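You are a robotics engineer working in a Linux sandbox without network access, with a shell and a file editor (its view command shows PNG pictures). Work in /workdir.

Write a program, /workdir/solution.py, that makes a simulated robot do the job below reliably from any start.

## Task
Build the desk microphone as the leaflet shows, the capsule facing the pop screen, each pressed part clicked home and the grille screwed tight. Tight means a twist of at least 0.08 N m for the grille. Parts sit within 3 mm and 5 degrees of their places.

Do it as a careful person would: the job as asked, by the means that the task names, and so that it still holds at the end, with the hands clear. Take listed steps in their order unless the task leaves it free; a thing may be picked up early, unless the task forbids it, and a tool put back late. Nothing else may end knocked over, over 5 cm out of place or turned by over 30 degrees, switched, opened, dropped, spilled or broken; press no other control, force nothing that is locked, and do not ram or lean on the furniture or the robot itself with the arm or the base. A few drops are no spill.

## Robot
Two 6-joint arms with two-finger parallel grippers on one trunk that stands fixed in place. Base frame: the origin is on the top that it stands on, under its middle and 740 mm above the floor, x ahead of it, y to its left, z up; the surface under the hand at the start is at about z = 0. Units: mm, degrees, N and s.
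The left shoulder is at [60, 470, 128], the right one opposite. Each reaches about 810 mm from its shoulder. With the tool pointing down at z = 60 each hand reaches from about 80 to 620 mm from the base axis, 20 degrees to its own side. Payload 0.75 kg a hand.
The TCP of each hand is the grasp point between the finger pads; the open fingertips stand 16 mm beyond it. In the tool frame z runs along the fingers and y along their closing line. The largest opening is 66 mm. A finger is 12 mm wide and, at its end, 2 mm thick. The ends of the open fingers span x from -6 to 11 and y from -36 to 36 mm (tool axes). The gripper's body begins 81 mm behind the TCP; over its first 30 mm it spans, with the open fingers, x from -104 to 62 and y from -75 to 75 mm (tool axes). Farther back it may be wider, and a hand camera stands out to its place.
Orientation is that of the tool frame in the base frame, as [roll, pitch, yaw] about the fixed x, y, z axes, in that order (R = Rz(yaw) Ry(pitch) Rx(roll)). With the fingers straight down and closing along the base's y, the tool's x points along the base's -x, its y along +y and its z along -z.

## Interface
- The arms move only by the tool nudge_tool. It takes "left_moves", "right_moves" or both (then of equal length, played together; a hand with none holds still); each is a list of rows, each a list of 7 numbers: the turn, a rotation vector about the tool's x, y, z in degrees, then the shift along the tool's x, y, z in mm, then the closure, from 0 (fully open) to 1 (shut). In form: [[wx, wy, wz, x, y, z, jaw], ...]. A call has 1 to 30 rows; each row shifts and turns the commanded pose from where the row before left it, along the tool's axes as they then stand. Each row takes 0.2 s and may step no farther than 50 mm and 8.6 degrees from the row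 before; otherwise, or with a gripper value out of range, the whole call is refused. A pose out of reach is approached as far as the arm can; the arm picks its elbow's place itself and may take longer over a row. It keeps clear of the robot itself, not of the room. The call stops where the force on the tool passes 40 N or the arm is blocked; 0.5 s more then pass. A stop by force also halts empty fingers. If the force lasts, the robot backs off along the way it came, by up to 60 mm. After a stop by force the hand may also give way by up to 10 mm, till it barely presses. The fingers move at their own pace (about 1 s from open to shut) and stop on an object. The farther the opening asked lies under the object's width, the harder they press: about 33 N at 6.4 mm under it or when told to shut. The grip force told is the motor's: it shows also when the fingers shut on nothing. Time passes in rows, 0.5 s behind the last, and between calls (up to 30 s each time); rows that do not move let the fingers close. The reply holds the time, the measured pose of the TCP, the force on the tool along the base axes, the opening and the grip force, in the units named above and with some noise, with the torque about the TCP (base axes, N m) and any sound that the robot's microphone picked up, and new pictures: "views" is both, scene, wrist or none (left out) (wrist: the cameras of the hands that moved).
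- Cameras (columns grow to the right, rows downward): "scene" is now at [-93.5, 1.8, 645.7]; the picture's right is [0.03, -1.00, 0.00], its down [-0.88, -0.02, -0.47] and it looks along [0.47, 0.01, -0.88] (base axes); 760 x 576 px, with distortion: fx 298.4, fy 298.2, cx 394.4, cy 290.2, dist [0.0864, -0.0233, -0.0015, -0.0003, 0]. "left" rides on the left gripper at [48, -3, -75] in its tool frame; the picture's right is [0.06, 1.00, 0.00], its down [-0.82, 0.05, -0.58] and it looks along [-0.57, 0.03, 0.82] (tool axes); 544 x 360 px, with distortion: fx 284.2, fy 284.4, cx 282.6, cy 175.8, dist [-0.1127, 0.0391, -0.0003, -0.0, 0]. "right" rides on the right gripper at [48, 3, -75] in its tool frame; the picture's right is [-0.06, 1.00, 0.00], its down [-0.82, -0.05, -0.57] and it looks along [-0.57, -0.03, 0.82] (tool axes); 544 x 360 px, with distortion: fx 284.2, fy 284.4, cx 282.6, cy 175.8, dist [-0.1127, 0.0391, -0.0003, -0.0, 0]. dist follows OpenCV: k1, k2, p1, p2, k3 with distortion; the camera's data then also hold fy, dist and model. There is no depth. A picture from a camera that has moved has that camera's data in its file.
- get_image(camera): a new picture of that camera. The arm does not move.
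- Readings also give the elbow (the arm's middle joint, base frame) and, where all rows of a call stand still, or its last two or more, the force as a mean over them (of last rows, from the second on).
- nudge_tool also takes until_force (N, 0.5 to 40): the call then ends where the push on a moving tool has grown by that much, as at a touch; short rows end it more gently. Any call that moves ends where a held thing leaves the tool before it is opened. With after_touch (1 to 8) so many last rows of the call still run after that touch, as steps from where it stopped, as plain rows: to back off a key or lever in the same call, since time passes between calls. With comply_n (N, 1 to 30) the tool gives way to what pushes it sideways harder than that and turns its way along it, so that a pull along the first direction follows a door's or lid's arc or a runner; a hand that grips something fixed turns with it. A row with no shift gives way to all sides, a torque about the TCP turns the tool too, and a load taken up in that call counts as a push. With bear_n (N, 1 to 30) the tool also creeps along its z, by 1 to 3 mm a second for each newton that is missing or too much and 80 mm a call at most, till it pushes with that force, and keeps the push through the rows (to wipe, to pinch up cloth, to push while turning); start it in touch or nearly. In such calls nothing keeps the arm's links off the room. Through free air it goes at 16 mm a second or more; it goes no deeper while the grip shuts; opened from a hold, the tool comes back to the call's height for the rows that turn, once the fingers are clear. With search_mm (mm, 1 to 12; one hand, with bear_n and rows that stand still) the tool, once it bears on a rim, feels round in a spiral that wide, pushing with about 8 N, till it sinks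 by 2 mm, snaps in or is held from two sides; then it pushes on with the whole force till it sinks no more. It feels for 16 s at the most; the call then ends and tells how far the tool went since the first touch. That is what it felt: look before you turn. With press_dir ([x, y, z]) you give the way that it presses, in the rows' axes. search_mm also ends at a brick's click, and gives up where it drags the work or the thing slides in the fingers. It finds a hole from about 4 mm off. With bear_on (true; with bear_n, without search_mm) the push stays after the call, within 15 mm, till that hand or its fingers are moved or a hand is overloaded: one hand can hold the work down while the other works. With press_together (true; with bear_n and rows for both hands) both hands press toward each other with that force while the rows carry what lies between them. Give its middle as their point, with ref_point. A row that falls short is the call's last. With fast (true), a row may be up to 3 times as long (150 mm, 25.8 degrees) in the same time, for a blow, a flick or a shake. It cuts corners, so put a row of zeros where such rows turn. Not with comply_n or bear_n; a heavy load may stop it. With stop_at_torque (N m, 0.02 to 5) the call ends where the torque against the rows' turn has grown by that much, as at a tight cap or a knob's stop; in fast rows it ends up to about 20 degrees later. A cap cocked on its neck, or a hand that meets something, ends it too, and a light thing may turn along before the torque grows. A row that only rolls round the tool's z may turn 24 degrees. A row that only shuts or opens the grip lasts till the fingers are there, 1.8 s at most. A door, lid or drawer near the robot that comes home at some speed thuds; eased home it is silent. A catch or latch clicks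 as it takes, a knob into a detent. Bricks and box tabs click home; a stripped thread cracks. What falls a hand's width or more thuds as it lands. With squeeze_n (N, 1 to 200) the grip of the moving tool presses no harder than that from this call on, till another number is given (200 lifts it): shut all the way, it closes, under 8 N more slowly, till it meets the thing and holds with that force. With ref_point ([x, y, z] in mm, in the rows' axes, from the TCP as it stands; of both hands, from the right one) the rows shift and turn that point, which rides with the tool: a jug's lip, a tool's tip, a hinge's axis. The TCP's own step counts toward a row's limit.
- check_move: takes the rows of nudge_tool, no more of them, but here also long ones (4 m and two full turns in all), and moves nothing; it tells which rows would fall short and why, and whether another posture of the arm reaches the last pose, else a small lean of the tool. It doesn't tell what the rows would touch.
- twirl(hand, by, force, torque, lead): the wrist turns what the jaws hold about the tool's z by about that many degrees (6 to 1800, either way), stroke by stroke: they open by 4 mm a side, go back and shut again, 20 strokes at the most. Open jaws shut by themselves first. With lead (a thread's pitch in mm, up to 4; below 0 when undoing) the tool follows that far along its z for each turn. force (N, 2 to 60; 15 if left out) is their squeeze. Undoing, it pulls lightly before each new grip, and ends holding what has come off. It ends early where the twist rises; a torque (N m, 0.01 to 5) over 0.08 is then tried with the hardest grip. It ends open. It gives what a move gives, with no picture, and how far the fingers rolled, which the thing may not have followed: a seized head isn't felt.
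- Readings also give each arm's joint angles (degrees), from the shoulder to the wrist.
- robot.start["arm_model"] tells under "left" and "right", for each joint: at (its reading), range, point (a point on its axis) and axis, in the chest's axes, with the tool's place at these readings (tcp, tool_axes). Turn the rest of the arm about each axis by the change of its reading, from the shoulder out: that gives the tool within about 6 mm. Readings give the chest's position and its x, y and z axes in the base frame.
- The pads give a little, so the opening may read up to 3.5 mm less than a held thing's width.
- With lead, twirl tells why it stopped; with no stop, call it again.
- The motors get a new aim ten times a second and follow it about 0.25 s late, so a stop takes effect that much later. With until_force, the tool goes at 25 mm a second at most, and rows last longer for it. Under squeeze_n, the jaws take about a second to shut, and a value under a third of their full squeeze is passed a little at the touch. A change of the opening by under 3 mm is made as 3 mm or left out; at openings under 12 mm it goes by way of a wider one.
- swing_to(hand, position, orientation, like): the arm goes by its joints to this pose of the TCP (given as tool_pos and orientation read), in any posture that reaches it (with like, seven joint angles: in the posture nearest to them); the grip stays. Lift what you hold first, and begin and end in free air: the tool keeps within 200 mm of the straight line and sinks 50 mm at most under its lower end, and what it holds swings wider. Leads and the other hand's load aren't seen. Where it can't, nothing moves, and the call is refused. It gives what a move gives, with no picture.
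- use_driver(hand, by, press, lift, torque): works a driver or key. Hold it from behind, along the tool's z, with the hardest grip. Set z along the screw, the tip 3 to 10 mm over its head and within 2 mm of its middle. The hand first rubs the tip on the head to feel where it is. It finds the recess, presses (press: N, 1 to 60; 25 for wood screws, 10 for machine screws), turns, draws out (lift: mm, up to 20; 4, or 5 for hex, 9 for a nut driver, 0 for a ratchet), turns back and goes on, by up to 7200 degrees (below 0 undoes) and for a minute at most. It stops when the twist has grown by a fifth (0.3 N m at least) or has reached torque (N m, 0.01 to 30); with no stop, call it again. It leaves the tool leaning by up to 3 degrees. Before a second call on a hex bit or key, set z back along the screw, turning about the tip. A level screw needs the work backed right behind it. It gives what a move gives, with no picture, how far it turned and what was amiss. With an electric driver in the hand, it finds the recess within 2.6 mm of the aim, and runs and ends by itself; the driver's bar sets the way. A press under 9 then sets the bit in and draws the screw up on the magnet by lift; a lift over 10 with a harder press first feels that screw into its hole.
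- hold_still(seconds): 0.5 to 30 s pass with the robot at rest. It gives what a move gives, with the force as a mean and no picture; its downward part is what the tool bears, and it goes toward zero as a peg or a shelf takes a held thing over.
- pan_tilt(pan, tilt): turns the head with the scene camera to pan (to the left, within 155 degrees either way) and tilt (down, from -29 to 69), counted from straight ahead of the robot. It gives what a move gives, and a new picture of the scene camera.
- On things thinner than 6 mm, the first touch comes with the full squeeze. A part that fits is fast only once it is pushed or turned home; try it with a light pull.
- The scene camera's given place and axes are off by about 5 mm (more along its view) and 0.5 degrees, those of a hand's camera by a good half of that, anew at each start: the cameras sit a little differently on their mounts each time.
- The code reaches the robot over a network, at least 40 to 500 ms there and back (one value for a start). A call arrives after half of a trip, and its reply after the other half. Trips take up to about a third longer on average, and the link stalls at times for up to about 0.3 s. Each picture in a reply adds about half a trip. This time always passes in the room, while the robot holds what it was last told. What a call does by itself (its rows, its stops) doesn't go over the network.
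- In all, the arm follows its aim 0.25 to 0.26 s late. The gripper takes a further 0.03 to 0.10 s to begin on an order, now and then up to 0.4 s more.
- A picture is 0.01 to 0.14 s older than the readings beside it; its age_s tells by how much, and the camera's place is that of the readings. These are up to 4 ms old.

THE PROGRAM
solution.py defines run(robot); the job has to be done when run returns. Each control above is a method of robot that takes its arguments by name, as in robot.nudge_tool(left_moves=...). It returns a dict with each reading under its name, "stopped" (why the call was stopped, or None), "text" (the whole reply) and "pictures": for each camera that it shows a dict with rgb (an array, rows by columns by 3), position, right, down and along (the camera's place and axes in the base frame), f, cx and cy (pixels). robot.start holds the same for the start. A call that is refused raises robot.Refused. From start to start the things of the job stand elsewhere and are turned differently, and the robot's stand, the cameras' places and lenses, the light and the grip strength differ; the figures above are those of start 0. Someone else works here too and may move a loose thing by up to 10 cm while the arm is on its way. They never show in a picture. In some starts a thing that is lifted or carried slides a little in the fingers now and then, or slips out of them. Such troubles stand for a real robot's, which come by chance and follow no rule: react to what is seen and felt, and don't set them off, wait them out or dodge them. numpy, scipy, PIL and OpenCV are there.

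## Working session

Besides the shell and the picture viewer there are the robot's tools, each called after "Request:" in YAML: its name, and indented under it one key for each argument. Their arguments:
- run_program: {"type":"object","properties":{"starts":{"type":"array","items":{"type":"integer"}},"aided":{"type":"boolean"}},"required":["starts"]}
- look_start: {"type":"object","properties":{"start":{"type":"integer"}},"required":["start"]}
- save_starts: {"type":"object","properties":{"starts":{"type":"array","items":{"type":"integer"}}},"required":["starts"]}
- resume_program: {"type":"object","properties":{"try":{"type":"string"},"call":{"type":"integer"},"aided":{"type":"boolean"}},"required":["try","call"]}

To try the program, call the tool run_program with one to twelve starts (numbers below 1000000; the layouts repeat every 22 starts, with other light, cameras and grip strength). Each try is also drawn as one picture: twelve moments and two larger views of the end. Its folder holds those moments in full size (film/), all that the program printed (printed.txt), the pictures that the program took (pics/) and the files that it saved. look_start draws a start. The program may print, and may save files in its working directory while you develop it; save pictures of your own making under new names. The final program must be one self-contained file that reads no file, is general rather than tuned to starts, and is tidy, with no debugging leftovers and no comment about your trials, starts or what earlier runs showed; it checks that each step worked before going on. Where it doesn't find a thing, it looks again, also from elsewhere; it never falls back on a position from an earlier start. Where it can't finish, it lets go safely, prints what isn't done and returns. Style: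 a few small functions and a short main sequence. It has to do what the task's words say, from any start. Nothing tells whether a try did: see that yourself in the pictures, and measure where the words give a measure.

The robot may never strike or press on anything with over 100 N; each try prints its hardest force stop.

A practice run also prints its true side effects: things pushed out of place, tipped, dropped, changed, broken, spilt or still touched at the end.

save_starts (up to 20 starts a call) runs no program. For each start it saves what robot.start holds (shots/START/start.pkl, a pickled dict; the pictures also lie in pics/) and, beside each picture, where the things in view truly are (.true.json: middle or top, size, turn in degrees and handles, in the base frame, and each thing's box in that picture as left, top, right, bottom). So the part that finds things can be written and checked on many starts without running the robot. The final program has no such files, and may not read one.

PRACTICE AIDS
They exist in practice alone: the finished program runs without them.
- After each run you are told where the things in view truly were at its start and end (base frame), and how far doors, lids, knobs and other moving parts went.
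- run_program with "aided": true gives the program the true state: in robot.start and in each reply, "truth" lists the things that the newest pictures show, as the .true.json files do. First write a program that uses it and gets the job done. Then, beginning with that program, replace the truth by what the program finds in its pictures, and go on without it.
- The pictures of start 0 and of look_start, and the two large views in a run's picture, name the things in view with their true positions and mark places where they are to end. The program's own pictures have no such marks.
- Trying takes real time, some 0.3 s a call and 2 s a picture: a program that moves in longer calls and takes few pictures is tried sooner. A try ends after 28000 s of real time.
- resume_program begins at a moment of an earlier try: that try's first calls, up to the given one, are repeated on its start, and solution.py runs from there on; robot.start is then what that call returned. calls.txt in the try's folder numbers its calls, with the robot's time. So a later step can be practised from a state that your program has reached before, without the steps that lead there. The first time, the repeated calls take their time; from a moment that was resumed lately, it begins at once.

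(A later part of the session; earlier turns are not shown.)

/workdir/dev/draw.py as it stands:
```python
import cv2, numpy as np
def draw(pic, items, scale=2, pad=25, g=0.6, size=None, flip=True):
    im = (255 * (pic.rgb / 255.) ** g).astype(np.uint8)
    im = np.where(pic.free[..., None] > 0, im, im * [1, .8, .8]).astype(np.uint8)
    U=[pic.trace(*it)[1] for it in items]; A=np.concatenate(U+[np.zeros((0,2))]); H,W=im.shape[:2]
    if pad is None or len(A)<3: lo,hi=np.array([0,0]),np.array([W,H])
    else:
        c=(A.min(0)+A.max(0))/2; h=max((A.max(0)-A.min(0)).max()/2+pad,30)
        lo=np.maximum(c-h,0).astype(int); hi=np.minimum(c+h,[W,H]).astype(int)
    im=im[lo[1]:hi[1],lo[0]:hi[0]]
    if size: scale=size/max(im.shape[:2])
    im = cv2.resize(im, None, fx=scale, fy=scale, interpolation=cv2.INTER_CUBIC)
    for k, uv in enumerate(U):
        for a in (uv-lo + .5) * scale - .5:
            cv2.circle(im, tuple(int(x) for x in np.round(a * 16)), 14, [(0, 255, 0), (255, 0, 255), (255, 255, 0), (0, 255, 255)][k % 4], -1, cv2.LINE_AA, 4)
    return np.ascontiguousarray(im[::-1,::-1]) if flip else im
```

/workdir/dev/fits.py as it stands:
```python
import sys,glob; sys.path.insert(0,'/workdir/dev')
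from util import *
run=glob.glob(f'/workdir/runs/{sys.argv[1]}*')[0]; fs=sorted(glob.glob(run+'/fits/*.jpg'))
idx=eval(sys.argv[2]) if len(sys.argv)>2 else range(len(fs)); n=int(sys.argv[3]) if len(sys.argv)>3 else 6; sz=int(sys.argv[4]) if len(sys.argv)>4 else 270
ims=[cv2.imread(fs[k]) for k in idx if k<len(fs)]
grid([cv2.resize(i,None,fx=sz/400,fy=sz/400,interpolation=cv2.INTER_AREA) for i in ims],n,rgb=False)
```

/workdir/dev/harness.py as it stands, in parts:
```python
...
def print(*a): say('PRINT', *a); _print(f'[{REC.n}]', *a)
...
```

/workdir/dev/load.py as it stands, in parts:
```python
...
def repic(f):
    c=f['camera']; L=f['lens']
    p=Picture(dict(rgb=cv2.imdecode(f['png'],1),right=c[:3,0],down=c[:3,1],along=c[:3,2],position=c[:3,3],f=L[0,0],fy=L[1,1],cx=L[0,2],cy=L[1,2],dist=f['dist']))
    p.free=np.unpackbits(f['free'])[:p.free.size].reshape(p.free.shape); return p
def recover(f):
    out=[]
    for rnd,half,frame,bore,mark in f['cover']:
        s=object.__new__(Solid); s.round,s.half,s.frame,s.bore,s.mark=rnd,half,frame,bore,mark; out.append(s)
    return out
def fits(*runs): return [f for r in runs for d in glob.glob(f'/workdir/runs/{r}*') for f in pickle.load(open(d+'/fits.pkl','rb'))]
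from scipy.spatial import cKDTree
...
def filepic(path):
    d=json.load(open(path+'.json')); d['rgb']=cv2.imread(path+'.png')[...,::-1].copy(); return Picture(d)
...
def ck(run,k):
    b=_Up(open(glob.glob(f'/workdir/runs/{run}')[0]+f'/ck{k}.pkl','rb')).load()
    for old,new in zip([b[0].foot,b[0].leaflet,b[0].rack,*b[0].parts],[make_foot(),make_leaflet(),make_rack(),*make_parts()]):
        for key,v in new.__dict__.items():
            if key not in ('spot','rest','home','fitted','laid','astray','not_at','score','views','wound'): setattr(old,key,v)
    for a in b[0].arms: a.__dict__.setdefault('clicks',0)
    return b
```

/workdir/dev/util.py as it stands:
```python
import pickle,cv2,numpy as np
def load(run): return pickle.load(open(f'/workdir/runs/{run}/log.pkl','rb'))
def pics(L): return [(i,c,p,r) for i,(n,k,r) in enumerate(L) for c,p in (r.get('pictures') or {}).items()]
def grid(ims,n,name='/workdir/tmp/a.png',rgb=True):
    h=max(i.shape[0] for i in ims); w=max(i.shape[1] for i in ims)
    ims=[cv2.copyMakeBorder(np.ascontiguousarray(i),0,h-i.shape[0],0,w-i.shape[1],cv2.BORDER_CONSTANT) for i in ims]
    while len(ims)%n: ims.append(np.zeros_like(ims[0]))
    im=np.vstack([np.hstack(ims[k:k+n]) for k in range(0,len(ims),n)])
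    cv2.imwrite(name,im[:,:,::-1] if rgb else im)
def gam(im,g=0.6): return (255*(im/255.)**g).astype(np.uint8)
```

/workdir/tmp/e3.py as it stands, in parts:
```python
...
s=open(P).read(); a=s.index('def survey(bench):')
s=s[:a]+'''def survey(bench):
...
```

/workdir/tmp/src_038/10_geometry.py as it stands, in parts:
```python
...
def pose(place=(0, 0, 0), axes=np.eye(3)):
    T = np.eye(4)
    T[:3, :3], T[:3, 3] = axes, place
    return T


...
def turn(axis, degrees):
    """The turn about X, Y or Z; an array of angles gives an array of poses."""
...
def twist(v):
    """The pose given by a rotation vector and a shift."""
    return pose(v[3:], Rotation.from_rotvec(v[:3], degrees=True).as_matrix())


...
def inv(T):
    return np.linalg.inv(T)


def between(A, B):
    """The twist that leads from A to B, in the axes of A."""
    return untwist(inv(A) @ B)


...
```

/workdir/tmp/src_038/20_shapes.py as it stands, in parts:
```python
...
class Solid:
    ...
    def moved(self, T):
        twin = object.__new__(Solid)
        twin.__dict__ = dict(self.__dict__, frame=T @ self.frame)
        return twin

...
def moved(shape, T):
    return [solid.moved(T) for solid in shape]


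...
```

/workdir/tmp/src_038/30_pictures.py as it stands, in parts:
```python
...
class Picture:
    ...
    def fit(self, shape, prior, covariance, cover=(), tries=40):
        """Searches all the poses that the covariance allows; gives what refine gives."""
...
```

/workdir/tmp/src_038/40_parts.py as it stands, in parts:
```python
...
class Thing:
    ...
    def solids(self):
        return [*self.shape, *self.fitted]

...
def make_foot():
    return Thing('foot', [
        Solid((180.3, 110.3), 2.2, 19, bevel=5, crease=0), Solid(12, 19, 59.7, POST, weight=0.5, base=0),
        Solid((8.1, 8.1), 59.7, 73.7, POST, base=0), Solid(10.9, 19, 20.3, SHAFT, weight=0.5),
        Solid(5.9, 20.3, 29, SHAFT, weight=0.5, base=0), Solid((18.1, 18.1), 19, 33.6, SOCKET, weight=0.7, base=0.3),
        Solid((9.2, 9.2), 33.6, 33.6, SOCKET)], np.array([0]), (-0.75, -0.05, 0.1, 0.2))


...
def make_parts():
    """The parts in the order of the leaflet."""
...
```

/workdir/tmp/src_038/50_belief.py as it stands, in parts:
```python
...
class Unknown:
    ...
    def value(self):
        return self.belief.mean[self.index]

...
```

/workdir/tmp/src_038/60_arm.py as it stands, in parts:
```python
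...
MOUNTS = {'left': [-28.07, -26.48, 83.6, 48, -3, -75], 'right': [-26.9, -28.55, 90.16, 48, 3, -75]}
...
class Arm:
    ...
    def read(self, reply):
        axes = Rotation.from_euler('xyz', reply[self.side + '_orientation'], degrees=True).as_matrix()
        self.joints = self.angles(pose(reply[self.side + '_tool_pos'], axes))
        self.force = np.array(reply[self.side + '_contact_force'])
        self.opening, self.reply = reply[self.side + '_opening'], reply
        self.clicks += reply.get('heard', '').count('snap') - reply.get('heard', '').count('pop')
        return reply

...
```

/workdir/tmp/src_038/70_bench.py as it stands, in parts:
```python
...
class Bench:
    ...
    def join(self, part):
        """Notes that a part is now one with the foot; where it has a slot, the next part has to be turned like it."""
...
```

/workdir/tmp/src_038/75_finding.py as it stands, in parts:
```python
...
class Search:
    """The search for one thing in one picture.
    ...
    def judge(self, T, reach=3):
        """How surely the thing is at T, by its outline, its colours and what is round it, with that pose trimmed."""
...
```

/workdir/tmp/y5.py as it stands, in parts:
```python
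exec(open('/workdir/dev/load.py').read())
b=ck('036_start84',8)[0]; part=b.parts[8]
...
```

View /workdir/tmp/b.png

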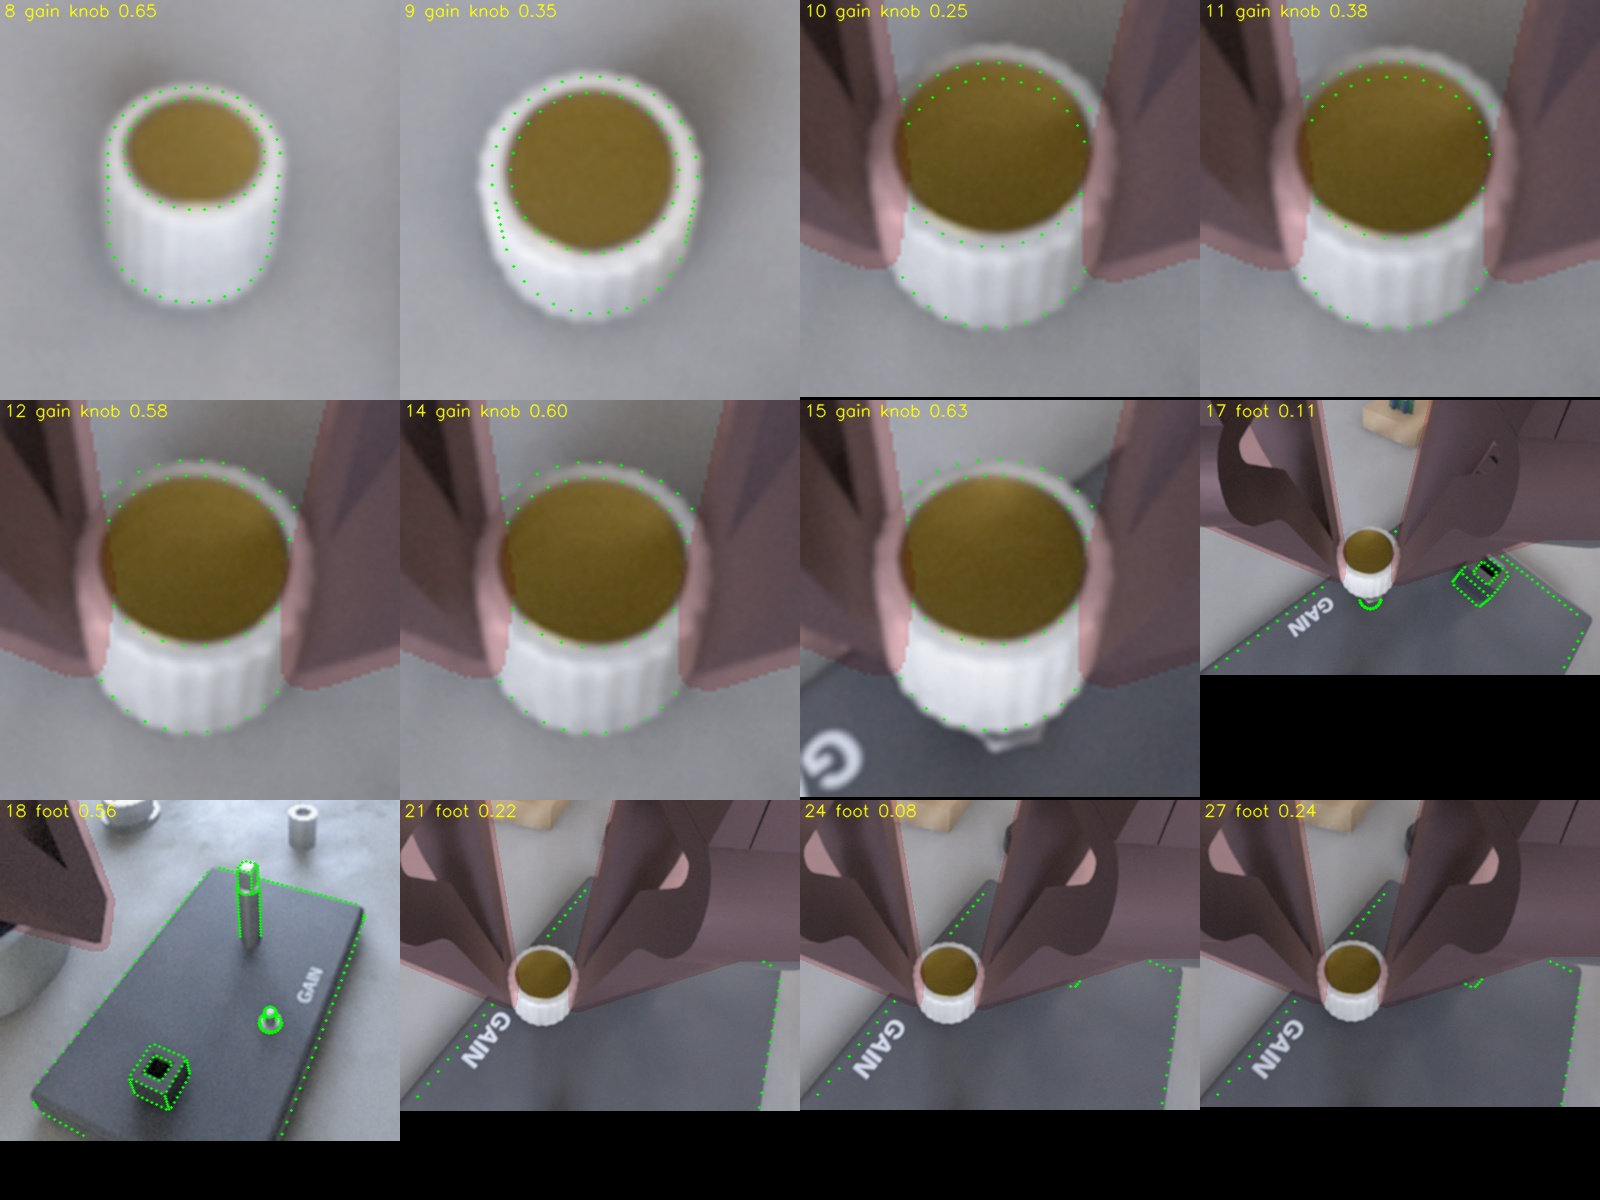

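View /workdir/runs/038_start100/heads/0611.jpg

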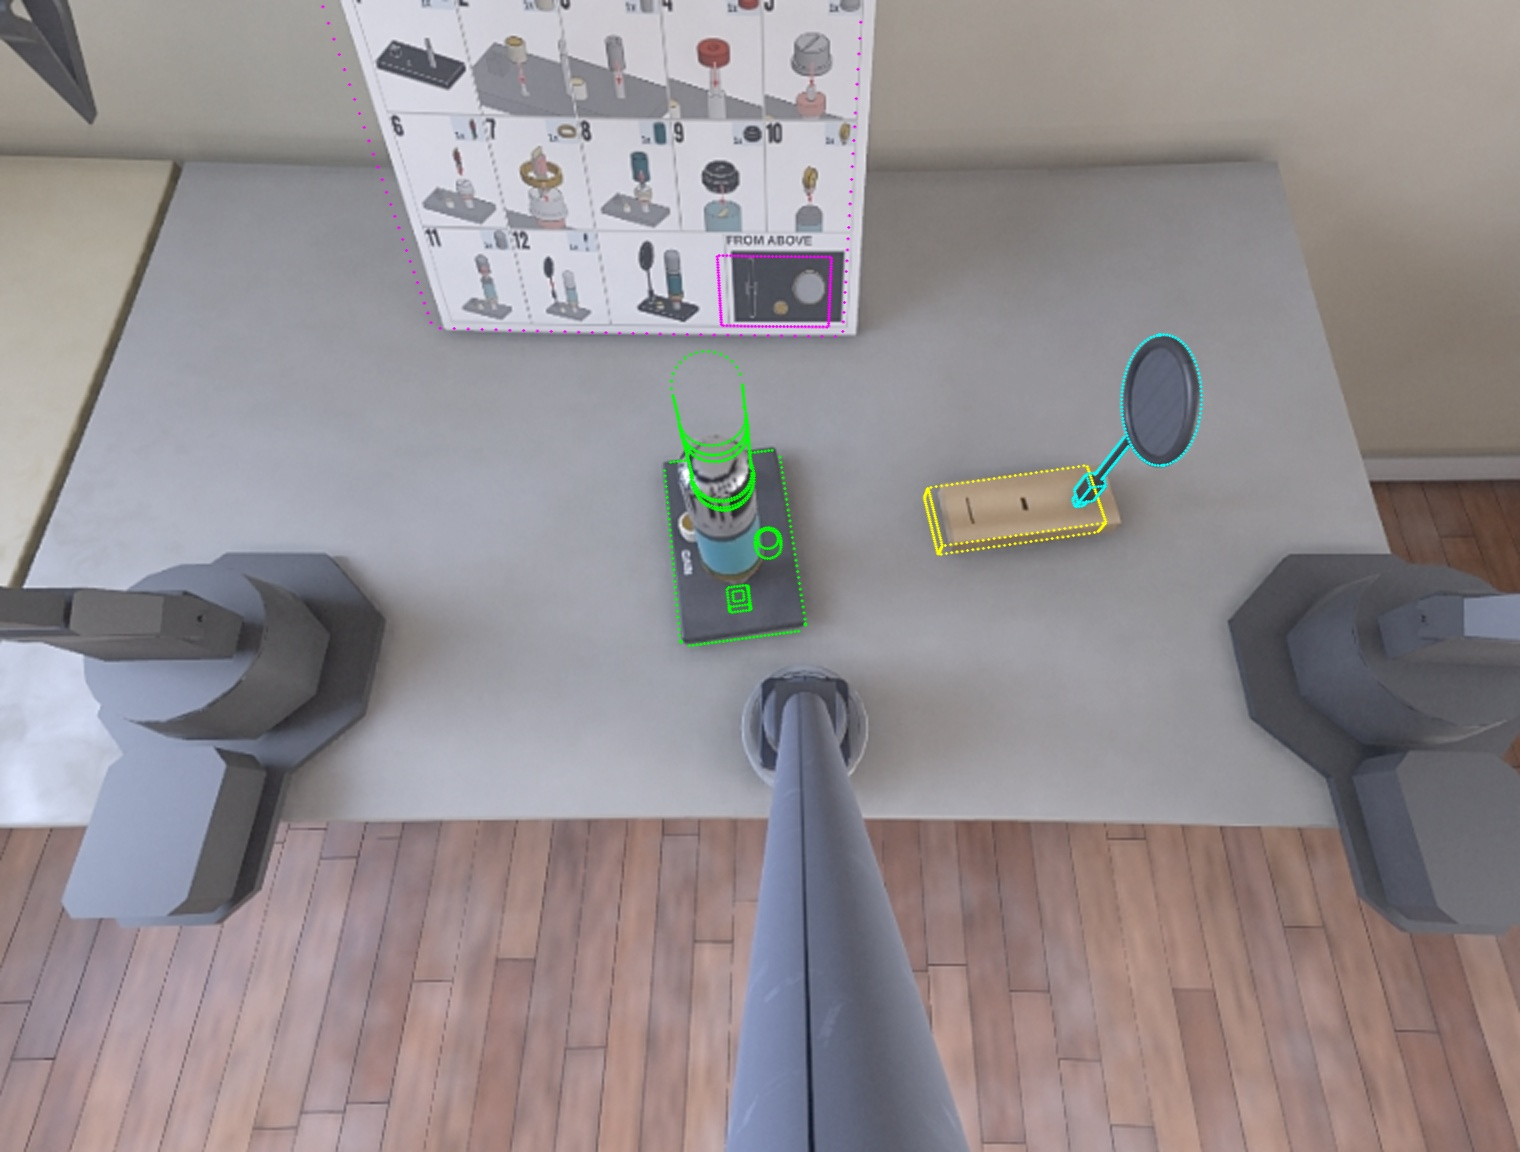

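```bash
cd /workdir; head -60 runs/038_start95/dev.txt | grep -E "fit|survey|head" | cut -c1-200; python3 dev/fits.py 038_start95 "[0,1,2,3,4,5,6,7]" 4 400; ls runs/038_start100/pics | head; head -20 runs/038_start100/calls.txt | cut -c1-150; grep -c "doubt foot" runs/03[68]_*/dev.txt
```

```text
[3 9]    head 0 69
[3 9]   survey foot:0.55/12 leaflet:0.51/34 rack:0.59/12 screen:0.70/12 sleeve:0.72/11 deck:0.64/12 band:0.63/10 board:0.36/13 damper:0.77/12 capsule:0.55/11 knob:0.67/12 grille:0.32/12 cup:0.42/12 tu
[7 32]   fit0 look foot q=0.57 d [ -4.67  -0.17  -3.92 -10.49 -20.14  -2.78] prior [ 4.7  4.6  5.9 32.5 35.1 27.3] 0.8s
[11 39]   fit1 look foot q=0.39 d [ 0.98 -0.57 -0.04  2.73  0.31 -5.96] prior [1.  1.  0.5 4.5 3.4 3.9] 0.4s
[15 47]   fit2 look foot q=0.29 d [-0.28  0.   -0.03 -0.98 -2.69  0.31] prior [0.6 0.5 0.3 1.7 1.7 1.1] 0.4s
[18 54]    head 0 69
[18 54]   survey foot:0.53/13 leaflet:0.50/34 rack:0.58/12 screen:0.70/12 sleeve:0.72/11 deck:0.66/12 band:0.64/10 board:0.35/13 damper:0.76/12 capsule:0.54/11 knob:0.67/12 grille:0.32/12 cup:0.42/12 
[22 61]   fit3 look foot q=0.31 d [-0.21 -0.32 -0.01  1.43 -1.2  -0.3 ] prior [0.7 0.6 0.3 1.5 1.8 1. ] 0.3s
[25 68]    head 0 69
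[25 68]   survey foot:0.53/13 leaflet:0.50/34 rack:0.58/12 screen:0.70/12 sleeve:0.72/11 deck:0.65/12 band:0.63/10 board:0.35/13 damper:0.76/12 capsule:0.54/11 knob:0.66/12 grille:0.32/12 cup:0.42/12 
[29 76]   fit4 look foot q=0.36 d [ 0.12  0.16 -0.05 -1.84 -2.34  1.32] prior [0.4 0.4 0.3 1.4 1.1 1.2] 0.4s
[35 88]   fit5 look foot q=0.57 d [ -1.69   3.47  -0.25 -20.93 -23.56 -13.9 ] prior [ 4.3  5.   4.5 34.4 32.9 27.5] 0.9s
[39 95]   fit6 look foot q=0.49 d [-0.14 -0.24 -0.06  0.52  0.13  1.66] prior [0.9 0.9 0.5 2.9 2.2 3.5] 0.5s
[43 103]   fit7 look foot q=0.50 d [-0.26 -0.1  -0.01  0.46 -1.05  0.22] prior [0.6 0.6 0.3 1.9 1.6 1. ] 0.4s
[46 109]    head 0 69
[46 109]   survey foot:0.54/7 leaflet:0.49/28 rack:0.58/6 screen:0.70/7 sleeve:0.71/5 deck:0.66/7 band:0.62/6 board:0.30/5 damper:0.76/7 capsule:0.56/7 knob:0.68/7 grille:0.33/6 cup:0.44/5 tube:0.51/6
[47 127]    head 0 69
[47 127]   survey foot:0.53/7 leaflet:0.49/28 rack:0.59/6 screen:0.70/7 sleeve:0.72/5 deck:0.65/7 band:0.62/6 board:0.30/5 damper:0.76/7 capsule:0.56/7 knob:0.68/7 grille:0.33/6 cup:0.43/5 tube:0.50/6
000_left.json
000_left.png
000_right.json
000_right.png
000_scene.json
000_scene.png
004_scene.json
004_scene.png
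009_left.json
009_left.png
1 3.0 s nudge_tool
2 5.5 s nudge_tool
3 6.8 s pan_tilt
4 23.4 s check_move
5 23.7 s check_move
6 27.6 s nudge_tool
7 28.6 s nudge_tool
8 29.7 s check_move
9 30.0 s check_move
10 33.5 s nudge_tool
11 34.5 s nudge_tool
12 35.2 s check_move
13 35.5 s check_move
14 41.2 s nudge_tool
15 42.1 s nudge_tool
16 42.9 s check_move
17 46.9 s nudge_tool
18 47.1 s check_move
19 47.4 s check_move
20 51.9 s nudge_tool
runs/036_start68/dev.txt:0
runs/036_start69/dev.txt:0
runs/036_start70/dev.txt:0
runs/036_start71/dev.txt:0
runs/036_start74/dev.txt:0
runs/036_start75/dev.txt:0
runs/036_start76/dev.txt:0
runs/036_start79/dev.txt:0
runs/036_start80/dev.txt:0
runs/036_start81/dev.txt:0
runs/036_start82/dev.txt:0
runs/036_start84/dev.txt:0
runs/038_start100/dev.txt:1
runs/038_start105/dev.txt:0
runs/038_start106/dev.txt:0
runs/038_start107/dev.txt:0
runs/038_start108/dev.txt:0
runs/038_start88/dev.txt:0
runs/038_start89/dev.txt:0
runs/038_start92/dev.txt:0
runs/038_start93/dev.txt:0
runs/038_start94/dev.txt:1
runs/038_start95/dev.txt:0
runs/038_start99/dev.txt:0
```

View /workdir/tmp/a.png

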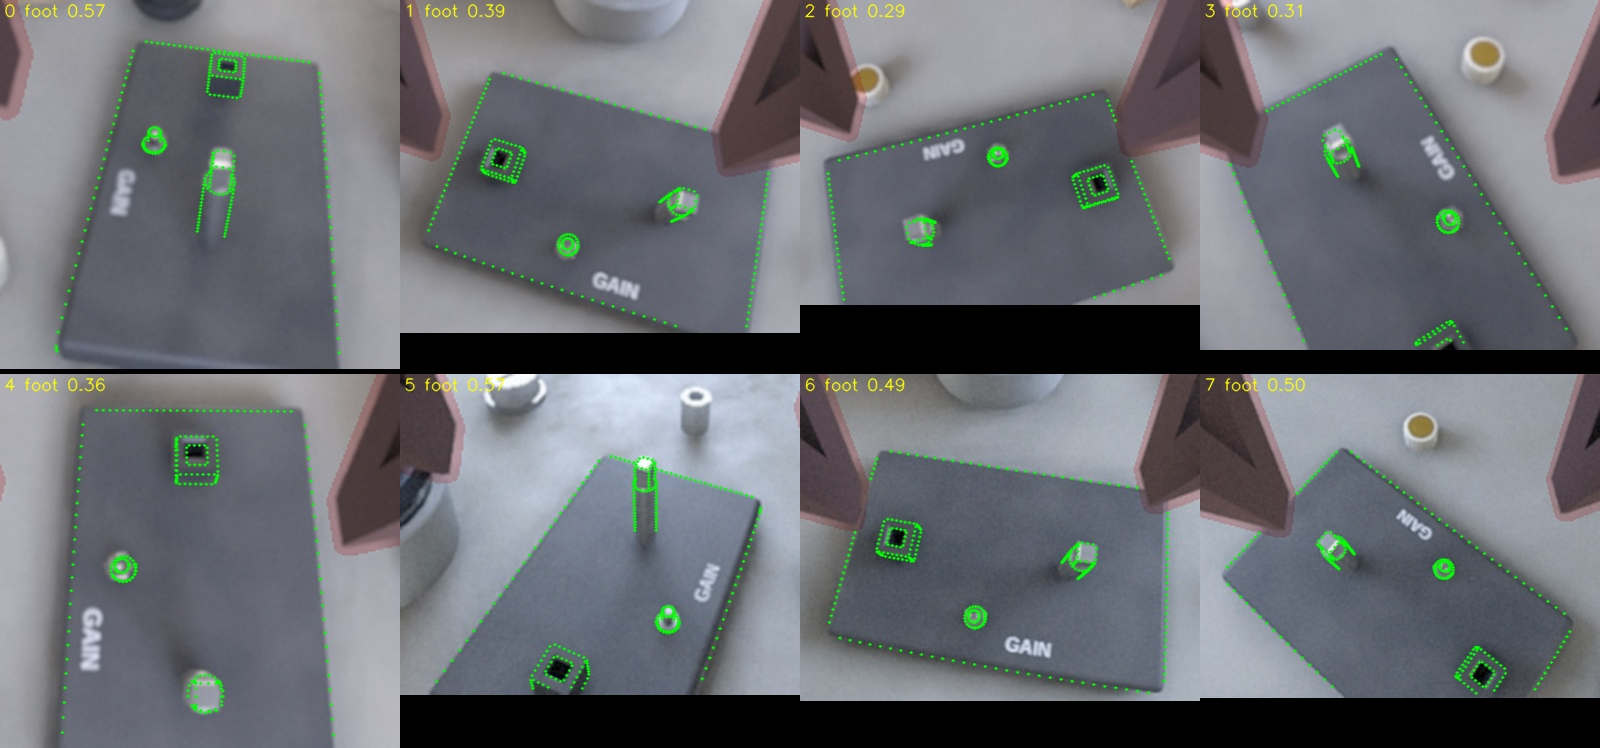

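```bash
cd /workdir; cat > tmp/m1.py <<'EOF'
exec(open('/workdir/dev/load.py').read())
import sys
F=fits('038_start95')
foot=make_foot()
for k in list(range(8))+[17,18,21,24,27]:
    f=F[k]; p=repic(f)
    q,T,C=p.fit(foot.shape,f['out'][1],np.diag(np.array([1.5,1.5,1,4,4,5])**2),recover(f))
    print(k,round(f['out'][0],2),round(q,2),between(f['out'][1],T),'cam z',inv(f['out'][1])[2,3].round(1),inv(T)[2,3].round(1))
for r in sorted(glob.glob('runs/03[68]_start*')):
    b=ck(r.split('/')[1],0)[0]
    print(r,*[(between(twist(np.array(MOUNTS[a.side])),a.mount),a.flange.value[3:]) for a in b.arms])
EOF
python3 tmp/m1.py
```

```text
0 0.57 0.58 [-0.14 -0.1  -0.01 -0.07 -0.01 -0.03] cam z 268.2 267.9
1 0.39 0.43 [ 1.08  0.57  0.03  0.21  0.05 -0.54] cam z 271.9 273.1
2 0.29 0.46 [-0.31 -0.55 -0.25  0.6  -1.31  6.14] cam z 267.4 261.3
3 0.31 0.57 [-0.07 -0.57 -0.06 -0.34 -1.43  5.8 ] cam z 258.5 253.0
4 0.36 0.44 [ 0.38  0.3   0.   -0.62 -0.15  0.42] cam z 258.2 258.0
5 0.57 0.58 [-0.01  0.24  0.16 -0.44 -0.25  0.53] cam z 267.3 266.1
6 0.49 0.51 [ 0.16  0.02  0.   -0.07  0.02  0.28] cam z 267.4 267.2
7 0.5 0.54 [-0.4  -0.01  0.08 -0.13 -0.11  0.43] cam z 266.8 266.4
17 0.11 0.4 [ 0.01 -0.35 -0.34 -0.72 -0.84  4.62] cam z 142.5 137.8
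18 0.56 0.57 [-0.03  0.24  0.08 -0.25 -0.14  0.32] cam z 231.6 230.7
21 0.22 0.73 [-0.   -0.36  0.07 -0.   -2.55  4.96] cam z 128.0 122.9
24 0.08 0.68 [-0.12 -0.36  0.01 -0.71 -2.18  5.31] cam z 127.3 121.8
27 0.24 0.68 [-0.15 -0.34 -0.01 -0.65 -2.59  4.87] cam z 127.3 122.3
runs/036_start68 (array([ 0.02,  0.18, -0.06,  1.24,  2.54,  3.34]), array([-1.05,  0.13, -0.94])) (array([ 0.01, -0.1 ,  0.32,  0.56,  1.2 ,  5.76]), array([-0.62,  0.03, -0.71]))
runs/036_start69 (array([ 0.01,  0.13,  0.03, -1.89, -1.04,  0.27]), array([-0.86,  0.04, -1.02])) (array([ 0.03, -0.01, -0.06,  2.17, -1.07, -2.54]), array([-0.91,  0.1 , -0.78]))
runs/036_start70 (array([ 0.07,  0.06, -0.24,  1.58, -4.19,  0.63]), array([-1.  ,  0.11, -1.02])) (array([ 0.06, -0.11, -0.11, -0.38, -2.61, -2.86]), array([-0.99, -0.12, -0.94]))
runs/036_start71 (array([-0.03,  0.02, -0.04, -1.02,  2.44, -4.08]), array([-0.9 , -0.02, -0.89])) (array([ 0.08, -0.17, -0.01, -2.67, -0.23,  2.38]), array([-0.84,  0.08, -0.8 ]))
runs/036_start74 (array([ 0.02,  0.02,  0.09,  1.3 ,  0.18, -0.71]), array([-0.98,  0.01, -0.72])) (array([ 0.1 ,  0.01,  0.22,  0.17, -0.36,  3.76]), array([-1.08,  0.15, -0.96]))
runs/036_start75 (array([-0.1 ,  0.13,  0.16,  1.12,  3.8 ,  0.1 ]), array([-1.23, -0.  , -0.84])) (array([ 0.03, -0.06,  0.39,  0.21, -0.73,  0.55]), array([-1.08,  0.04, -0.93]))
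runs/036_start76 (array([ 0.04,  0.12,  0.21,  0.11, -1.56,  1.83]), array([-0.99,  0.04, -0.86])) (array([ 0.08, -0.13,  0.04, -3.99,  1.08, -1.44]), array([-1.35, -0.09, -0.9 ]))
runs/036_start79 (array([ 0.06, -0.01,  0.11,  2.08,  1.79,  0.93]), array([-0.8 ,  0.04, -0.85])) (array([ 0.03,  0.01,  0.18, -0.49, -0.12, -3.71]), array([-0.89, -0.09, -0.98]))
runs/036_start80 (array([-0.01,  0.14, -0.06, -0.21, -1.17,  1.96]), array([-1.15, -0.08, -0.73])) (array([ 0.  , -0.09, -0.13,  0.39, -2.91, -3.33]), array([-0.94,  0.04, -0.63]))
runs/036_start81 (array([-0.  ,  0.06, -0.05,  0.25,  0.49, -3.52]), array([-1.22, -0.08, -0.92])) (array([-0.03,  0.05,  0.11, -0.63,  2.54, -6.7 ]), array([-0.87,  0.11, -0.82]))
runs/036_start82 (array([-0.02,  0.  ,  0.09, -1.51, -1.04, -6.23]), array([-0.83, -0.1 , -0.87])) (array([-0.05, -0.06, -0.04, -1.16, -1.06,  1.97]), array([-1.14,  0.15, -0.83]))
runs/036_start84 (array([ 0.08,  0.05,  0.02, -1.26, -0.64, -2.54]), array([-0.84, -0.08, -0.99])) (array([ 0.1 , -0.02,  0.24, -1.44, -0.06,  0.46]), array([-0.73,  0.07, -0.85]))
runs/038_start100 (array([-0.04,  0.02,  0.24, -2.88, -0.52,  6.1 ]), array([-0.99, -0.01, -0.67])) (array([ 0.1 , -0.12,  0.13, -3.12,  1.4 ,  4.37]), array([-0.83, -0.07, -0.97]))
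runs/038_start105 (array([ 0.07,  0.12,  0.22,  0.85, -0.05,  0.23]), array([-0.83, -0.13, -0.88])) (array([-0.07, -0.05,  0.18, -0.1 , -0.36,  2.78]), array([-1.06,  0.12, -1.  ]))
runs/038_start106 (array([ 0.07,  0.07,  0.02,  3.  , -3.07,  1.35]), array([-0.91, -0.01, -0.73])) (array([ 0.02,  0.03,  0.23,  1.08, -0.31, -5.3 ]), array([-0.81,  0.16, -0.87]))
runs/038_start107 (array([-0.01,  0.03, -0.07, -0.24,  2.27,  2.64]), array([-0.96, -0.09, -0.66])) (array([-0.06, -0.04,  0.17,  0.59, -1.25, -3.6 ]), array([-1.05,  0.19, -0.66]))
runs/038_start108 (array([-0.06, -0.01, -0.09,  1.25, -2.98, -1.39]), array([-1.49, -0.02, -0.88])) (array([ 0.02, -0.04,  0.23, -2.78, -0.35,  0.31]), array([-1.09,  0.16, -0.92]))
runs/038_start88 (array([-0.  ,  0.12,  0.18,  1.31, -1.37, -1.09]), array([-0.72, -0.14, -0.9 ])) (array([-0.  , -0.12, -0.15, -0.27, -0.41,  3.9 ]), array([-1.04, -0.06, -0.74]))
runs/038_start89 (array([-0.03, -0.01,  0.02, -2.33,  1.15, -1.78]), array([-0.96, -0.11, -0.83])) (array([ 0.07,  0.07,  0.26,  1.07, -2.04, -1.48]), array([-1.02,  0.18, -0.91]))
runs/038_start92 (array([ 0.06,  0.06, -0.09, -1.96, -0.55,  0.  ]), array([-0.85,  0.12, -1.03])) (array([ 0.06, -0.03,  0.13,  1.35, -1.96, -7.04]), array([-0.93, -0.05, -0.89]))
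runs/038_start93 (array([ 0.05,  0.07, -0.1 , -1.39, -0.02, -7.72]), array([-0.93, -0.1 , -0.83])) (array([-0.05, -0.02,  0.19, -0.17,  1.7 , -7.92]), array([-1.06,  0.15, -0.91]))
runs/038_start94 (array([-0.09,  0.07,  0.13,  0.84,  1.86, -7.89]), array([-1.27,  0.02, -0.35])) (array([ 0.04, -0.06, -0.15, -1.87, -1.21,  0.36]), array([-1.04, -0.  , -0.91]))
runs/038_start95 (array([ 0.1 ,  0.09,  0.1 ,  1.34,  2.01, -0.33]), array([-0.38, -0.17, -0.88])) (array([ 0.1 , -0.04,  0.18, -0.07, -0.9 , -0.68]), array([-0.78,  0.1 , -0.92]))
runs/038_start99 (array([-0.03,  0.14,  0.21, -0.66, -0.2 , -1.54]), array([-0.97, -0.1 , -0.87])) (array([ 0.04, -0.1 , -0.02,  0.41,  0.69, -5.4 ]), array([-0.72, -0.03, -0.76]))
```

```bash
cd /workdir; cat > tmp/m2.py <<'EOF'
exec(open('/workdir/dev/load.py').read())
import sys,re
W=np.diag(np.array([0.7,0.7,1,3,3,3])**2)
out=[]
for r in sorted(glob.glob('runs/03[68]_start*'))[int(sys.argv[1])::2]:
    name=r.split('/')[1]; F=pickle.load(open(r+'/fits.pkl','rb'))
    joins=[int(m[1]) for m in re.finditer(r'\[(\d+) \d+\]   JOINED',open(r+'/dev.txt').read())]
    parts=make_parts()
    for k,f in enumerate(F):
        if f['fn']!='look' or f['out'][0]>0.45: continue
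        if f['name']=='foot':
            th=make_foot(); n=sum(j<f['n'] for j in joins)
            th.fitted=tuple(s for p in parts[:n] for s in moved(p.shape,p.seat))
        else: th=[p for p in parts if p.name==f['name']][0]
        p=repic(f); q,T,C=p.fit(th.solids(),f['prior'],f['cov']+W,recover(f))
        d=between(f['out'][1],T)
        out.append((name,k,f['name'],f['out'][0],q,d))
        if q>f['out'][0]+0.08: print(name,k,f['name'],round(f['out'][0],2),round(q,2),d,flush=True)
pickle.dump(out,open(f'tmp/m2_{sys.argv[1]}.pkl','wb')); print(len(out))
EOF
export OMP_NUM_THREADS=1 OPENBLAS_NUM_THREADS=1; (python3 tmp/m2.py 0 > tmp/m2_0.txt &  python3 tmp/m2.py 1 > tmp/m2_1.txt; wait); cat tmp/m2_0.txt tmp/m2_1.txt | awk '{c[$1]++; if (c[$1]<9) print}'
```

```text
036_start68 22 stem tube 0.41 0.54 [-0.    0.12  0.03 -0.32  0.84  1.29]
036_start68 33 foot 0.42 0.57 [-0.28  0.09 -0.19  0.06 -0.19 -0.19]
036_start68 51 foot 0.4 0.62 [-0.25  0.04 -0.08 -0.48 -0.2  -0.38]
036_start68 95 foot 0.45 0.53 [-0.22  0.17  0.01 -1.18 -0.29 -0.47]
036_start68 101 foot 0.45 0.57 [-0.1  -0.76  0.02  1.27 -0.15 -0.43]
036_start68 113 foot 0.44 0.57 [-0.17  0.13 -0.02  0.15 -0.36 -0.37]
036_start74 224 foot 0.4 0.52 [-0.36 -0.17 -0.64  0.24 -0.33  0.4 ]
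036_start74 294 capsule 0.41 0.63 [-0.22  0.   -0.02 -2.52 -0.55 -0.16]
036_start74 345 grille 0.39 0.51 [ 0.11  0.53  0.01 -0.26  0.17 -2.14]
036_start74 356 foot 0.25 0.5 [ 0.03 -0.06  0.02 -0.43 -0.71 -0.02]
036_start74 359 foot 0.32 0.6 [ 0.01  0.    0.12 -0.19 -0.91  0.2 ]
036_start74 362 foot 0.44 0.62 [ 0.01  0.    0.08 -0.11 -0.64  0.23]
036_start76 2 foot 0.44 0.54 [ 0.05 -0.01  0.03  0.32 -0.04  1.31]
036_start76 209 foot 0.28 0.52 [ 0.04  0.04 -0.12 -0.42 -1.16  0.23]
036_start76 212 foot 0.18 0.48 [-0.01  0.05  0.11  2.04 -1.11  0.55]
036_start76 215 foot 0.25 0.51 [-0.01  0.02  0.16  2.27 -1.38  0.27]
036_start82 51 foot 0.38 0.56 [-0.47 -0.06 -0.07 -0.22 -0.16  0.01]
036_start82 167 foot 0.43 0.52 [-0.25  0.18  0.2   0.   -0.24  2.03]
036_start82 174 grille 0.4 0.5 [ 0.19 -0.18  0.   -1.47  0.02  1.42]
036_start82 198 grille 0.38 0.46 [ 0.22  0.16 -0.03  0.16 -0.21 -0.58]
038_start106 123 foot 0.4 0.5 [-0.08 -0.12 -0.06 -0.22 -0.02 -0.34]
038_start93 125 foot 0.41 0.5 [-0.03  0.26 -0.16 -0.18  0.01 -0.33]
038_start93 217 foot 0.35 0.47 [-0.18 -0.68  0.14  1.41 -0.04  0.55]
038_start93 218 foot 0.36 0.52 [-0.2  -0.67  0.17  1.35 -0.03  0.49]
038_start93 221 grille 0.27 0.4 [-0.79  0.77  0.    0.54  0.65  0.09]
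038_start95 2 foot 0.29 0.4 [-0.03 -0.26 -0.44  1.31 -1.42  4.44]
038_start95 3 foot 0.31 0.53 [-0.02 -0.42 -0.04 -0.27 -1.39  5.52]
038_start95 9 gain knob 0.35 0.58 [ 0.11  0.07  0.03 -0.82  1.41  4.2 ]
038_start95 17 foot 0.11 0.38 [-0.05 -0.02 -0.65 -1.3  -1.04  3.7 ]
038_start95 21 foot 0.22 0.67 [ 0.12 -0.16 -0.01 -0.21 -2.66  4.72]
038_start95 24 foot 0.08 0.58 [ 0.01 -0.01 -0.15 -0.63 -2.34  4.91]
038_start95 27 foot 0.24 0.59 [-0.04 -0.03 -0.16 -0.49 -2.75  4.5 ]
038_start95 30 foot 0.22 0.64 [-0.04 -0.03 -0.13 -0.53 -2.7   4.58]
159
036_start69 146 foot 0.4 0.52 [-0.02 -0.08 -0.05 -1.26 -0.37 -0.25]
036_start71 2 foot 0.41 0.61 [ 0.05  0.33 -0.09  0.22 -0.04  1.39]
036_start71 57 foot 0.44 0.74 [-0.02  0.03 -0.1   0.08  0.24  1.04]
036_start71 121 brass band 0.32 0.6 [-0.09  0.22 -0.   -0.15 -0.23 -2.01]
036_start79 203 foot 0.45 0.54 [ 0.41  0.08 -0.07 -0.02  0.27 -0.09]
036_start81 2 foot 0.36 0.6 [ 0.28  0.25 -0.21  0.74  0.17  2.56]
036_start81 3 foot 0.44 0.64 [ 0.14  0.28 -0.16  0.4  -0.11  1.28]
036_start81 28 foot 0.33 0.52 [ 0.05  0.06 -0.43 -0.47  0.94  1.91]
036_start81 31 foot 0.41 0.64 [-0.01 -0.01 -0.4  -0.72  0.99  2.09]
036_start81 37 foot 0.23 0.48 [ 0.26  0.2  -0.31  0.99  0.88  2.18]
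036_start81 38 foot 0.24 0.64 [ 0.2   0.42 -0.32  0.64  0.68  1.82]
036_start81 46 foot 0.33 0.68 [ 0.04  0.02 -0.37  1.01  0.79  1.74]
036_start81 49 foot 0.37 0.73 [ 0.15  0.01 -0.3   0.65  0.56  1.35]
036_start84 12 foot 0.44 0.58 [ 0.04  0.17 -0.03  0.78  0.    0.02]
038_start105 110 foot 0.4 0.5 [ 0.02 -0.05  0.31  0.79 -0.02  0.62]
038_start105 113 foot 0.39 0.53 [-0.    0.04  0.66  0.24 -0.38  0.97]
038_start105 125 foot 0.45 0.55 [-0.03  0.39 -0.04 -0.52  0.06 -0.46]
038_start107 155 capsule 0.44 0.58 [-0.18 -0.06  0.12 -0.97  0.03  1.28]
038_start107 184 foot 0.34 0.54 [-0.24  0.6   0.41 -0.58 -0.78  2.1 ]
038_start107 190 foot 0.38 0.55 [-0.22  0.2   0.44 -0.04 -0.81  1.51]
038_start107 200 grille 0.29 0.45 [-0.27  0.24 -0.02  0.7   0.45 -0.17]
038_start88 15 foot 0.4 0.51 [ 0.34 -0.16 -0.18  0.15 -0.16 -0.22]
038_start88 18 foot 0.38 0.49 [ 0.36 -0.25 -0.14 -0.12 -0.06 -0.11]
038_start88 21 foot 0.4 0.51 [ 0.28 -0.19 -0.07  0.09  0.22 -0.21]
038_start88 60 foot 0.42 0.52 [ 0.22  0.09 -0.15  0.15  0.21  0.13]
038_start92 202 pop screen 0.42 0.69 [-0.5  -0.06  0.11  1.35 -0.41  0.11]
038_start94 161 grille 0.43 0.54 [-0.02 -0.16 -0.   -0.6   0.2   0.62]
038_start99 156 foot 0.41 0.49 [-0.07 -0.03  0.07  0.43  0.11  1.62]
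038_start99 184 grille 0.36 0.51 [ 0.39  1.27 -0.01  0.29 -0.31  1.23]
87
```

```bash
cd /workdir; cat > tmp/m3.py <<'EOF'
exec(open('/workdir/dev/load.py').read())
import sys,re
def headpic(r,n):
    calls=[int(l.split()[0]) for l in open(r+'/calls.txt') if 'pan_tilt' in l]
    pics=sorted(glob.glob(r+'/pics/*_scene.png'),key=lambda p:int(os.path.basename(p).split('_')[0]))[1:]
    assert len(calls)==len(pics),(len(calls),len(pics))
    return filepic(pics[[c>n for c in calls].index(True)][:-4])
for r in sorted(glob.glob('runs/03[68]_start*'))[int(sys.argv[1])::2]:
    name=r.split('/')[1]; row=[]
    for k in (0,4,7,9,10):
        if not os.path.exists(f'{r}/ck{k}.pkl'): continue
        b,_,n,t=ck(name,k); p=headpic(r,n); s=Search(b,p,b.foot)
        a,T=s.judge(b.foot.pose(),9); f=s.judge(T@turn(Z,180),5)[0]
        row.append(f'{k}: {a:.2f}/{f:.2f} {np.linalg.norm((T-b.foot.pose())[:3,3]):4.1f}')
    print(name.ljust(13),' | '.join(row),flush=True)
EOF
export OMP_NUM_THREADS=1 OPENBLAS_NUM_THREADS=1; (python3 tmp/m3.py 0 > tmp/m3_0.txt &  python3 tmp/m3.py 1 > tmp/m3_1.txt; wait); cat tmp/m3_0.txt tmp/m3_1.txt; grep -A8 "doubt foot" runs/038_start94/dev.txt | cut -c1-200
```

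```text
036_start68   0: 0.60/0.36 14.2 | 4: 0.42/0.33 14.1 | 7: 0.37/0.28 14.1 | 9: 0.37/0.27 14.1 | 10: 0.37/0.28 15.8
036_start70   0: 0.50/0.30  5.3 | 4: 0.35/0.32  5.5
036_start74   0: 0.61/0.37  2.4 | 4: 0.43/0.37  0.0 | 7: 0.38/0.30  0.0 | 9: 0.38/0.29  2.3 | 10: 0.39/0.30  0.0
036_start76   0: 0.63/0.38 11.0 | 4: 0.42/0.33 11.0 | 7: 0.42/0.33 12.2 | 9: 0.42/0.33 12.2 | 10: 0.43/0.36 12.1
036_start80   0: 0.58/0.35  4.2 | 4: 0.41/0.30  4.4 | 7: 0.41/0.29  4.4 | 9: 0.40/0.29  4.2 | 10: 0.41/0.30  4.2
036_start82   0: 0.65/0.35  1.8 | 4: 0.43/0.33  2.7 | 7: 0.38/0.31  2.7 | 9: 0.39/0.32  2.7 | 10: 0.39/0.35  1.8
038_start100  0: 0.62/0.37 12.6 | 4: 0.43/0.35 14.4 | 7: 0.40/0.34 14.7 | 9: 0.42/0.35 14.4 | 10: 0.32/0.31 14.7
038_start106  0: 0.62/0.36  1.9 | 4: 0.44/0.35  3.8 | 7: 0.39/0.31  3.8 | 9: 0.41/0.32  4.3 | 10: 0.42/0.33  2.8
038_start108  0: 0.54/0.34  2.4 | 4: 0.37/0.28  3.7 | 7: 0.33/0.26  2.4 | 9: 0.33/0.27  3.7 | 10: 0.33/0.27  0.0
038_start89   0: 0.59/0.35 12.8 | 4: 0.37/0.33 14.1 | 7: 0.33/0.28 14.1 | 9: 0.34/0.28 14.1 | 10: 0.36/0.29 14.1
038_start93   0: 0.65/0.37  9.4 | 4: 0.47/0.38 10.1 | 7: 0.39/0.32 11.6 | 9: 0.40/0.33 10.1 | 10: 0.44/0.35 12.3
038_start95   0: 0.53/0.30  5.1 | 4: 0.40/0.29  7.7 | 7: 0.31/0.24  7.7 | 9: 0.35/0.26  6.7 | 10: 0.35/0.27  9.2
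036_start69   0: 0.63/0.38  6.1 | 4: 0.46/0.35  6.4 | 7: 0.38/0.31  6.5 | 9: 0.38/0.31  6.1 | 10: 0.39/0.33  6.5
036_start71   0: 0.67/0.38  8.2 | 4: 0.50/0.39  7.1 | 7: 0.41/0.35  8.2
036_start75   0: 0.67/0.40  2.9 | 4: 0.48/0.38  4.2 | 7: 0.40/0.32  4.7 | 9: 0.41/0.34  4.7 | 10: 0.42/0.34  4.7
036_start79   0: 0.49/0.31  1.9 | 4: 0.35/0.31  2.9 | 7: 0.32/0.26  4.4 | 9: 0.32/0.25  2.9 | 10: 0.32/0.26  3.9
036_start81   0: 0.59/0.32 10.3 | 4: 0.40/0.31 12.1 | 7: 0.39/0.31 12.1 | 9: 0.39/0.30 12.1 | 10: 0.40/0.32 11.3
036_start84   0: 0.56/0.32  2.1 | 4: 0.41/0.34  4.6 | 7: 0.37/0.27  4.3
038_start105  0: 0.63/0.36  3.5 | 4: 0.43/0.31  4.6 | 7: 0.43/0.31  3.5 | 9: 0.43/0.31  3.5 | 10: 0.45/0.33  5.3
038_start107  0: 0.64/0.46  7.6 | 4: 0.44/0.36  8.5 | 7: 0.39/0.32  8.5 | 9: 0.37/0.30  7.3 | 10: 0.38/0.29 10.0
038_start88   0: 0.62/0.37 12.9 | 4: 0.39/0.30 12.9 | 7: 0.34/0.28 14.6 | 9: 0.36/0.29 13.8 | 10: 0.37/0.29 13.8
038_start92   0: 0.58/0.32  7.4 | 4: 0.44/0.35  6.3 | 7: 0.35/0.25  6.3 | 9: 0.35/0.26  8.4 | 10: 0.36/0.26  8.4
038_start94   0: 0.49/0.34  7.7 | 4: 0.34/0.31  8.1 | 7: 0.29/0.25  8.1 | 9: 0.32/0.29  9.9 | 10: 0.27/0.26  6.9
038_start99   0: 0.66/0.35  3.9 | 4: 0.44/0.34  3.9 | 7: 0.37/0.28  5.9 | 9: 0.40/0.30  5.9 | 10: 0.41/0.32  5.9
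[243 476]     doubt foot 0.34 miss 6
[243 476]     search foot 0.34 at [161.  92.   0.] lean 0 miss 11
[243 476]     search foot 0.34 at [161.  92.   0.] lean 0 miss 11
[243 476]     search foot 0.34 at [161.  92.   0.] lean 0 miss 11
[243 476]   survey foot:0.34/11 leaflet:0.26/32 rack:0.42/9 screen:0.36/7 sleeve:0.40/4 deck:0.44/6 band:0.64/7 board:0.56/6 capsule:0.46/7 grille:0.34/9
[247 489]   fit72 look foot q=0.56 d [-0.1  -0.03 -1.11 -4.79 -9.18  0.07] prior [0.2 0.2 4.  6.1 6.1 0.7] 1.3s
[247 489]  INSPECT circuit board
[251 494]     search circuit board 0.57 at [  4. 188.   6.] lean 0 miss 7
[251 494]     placed circuit board [  4. 188.   6.] lean 0 miss 7
```

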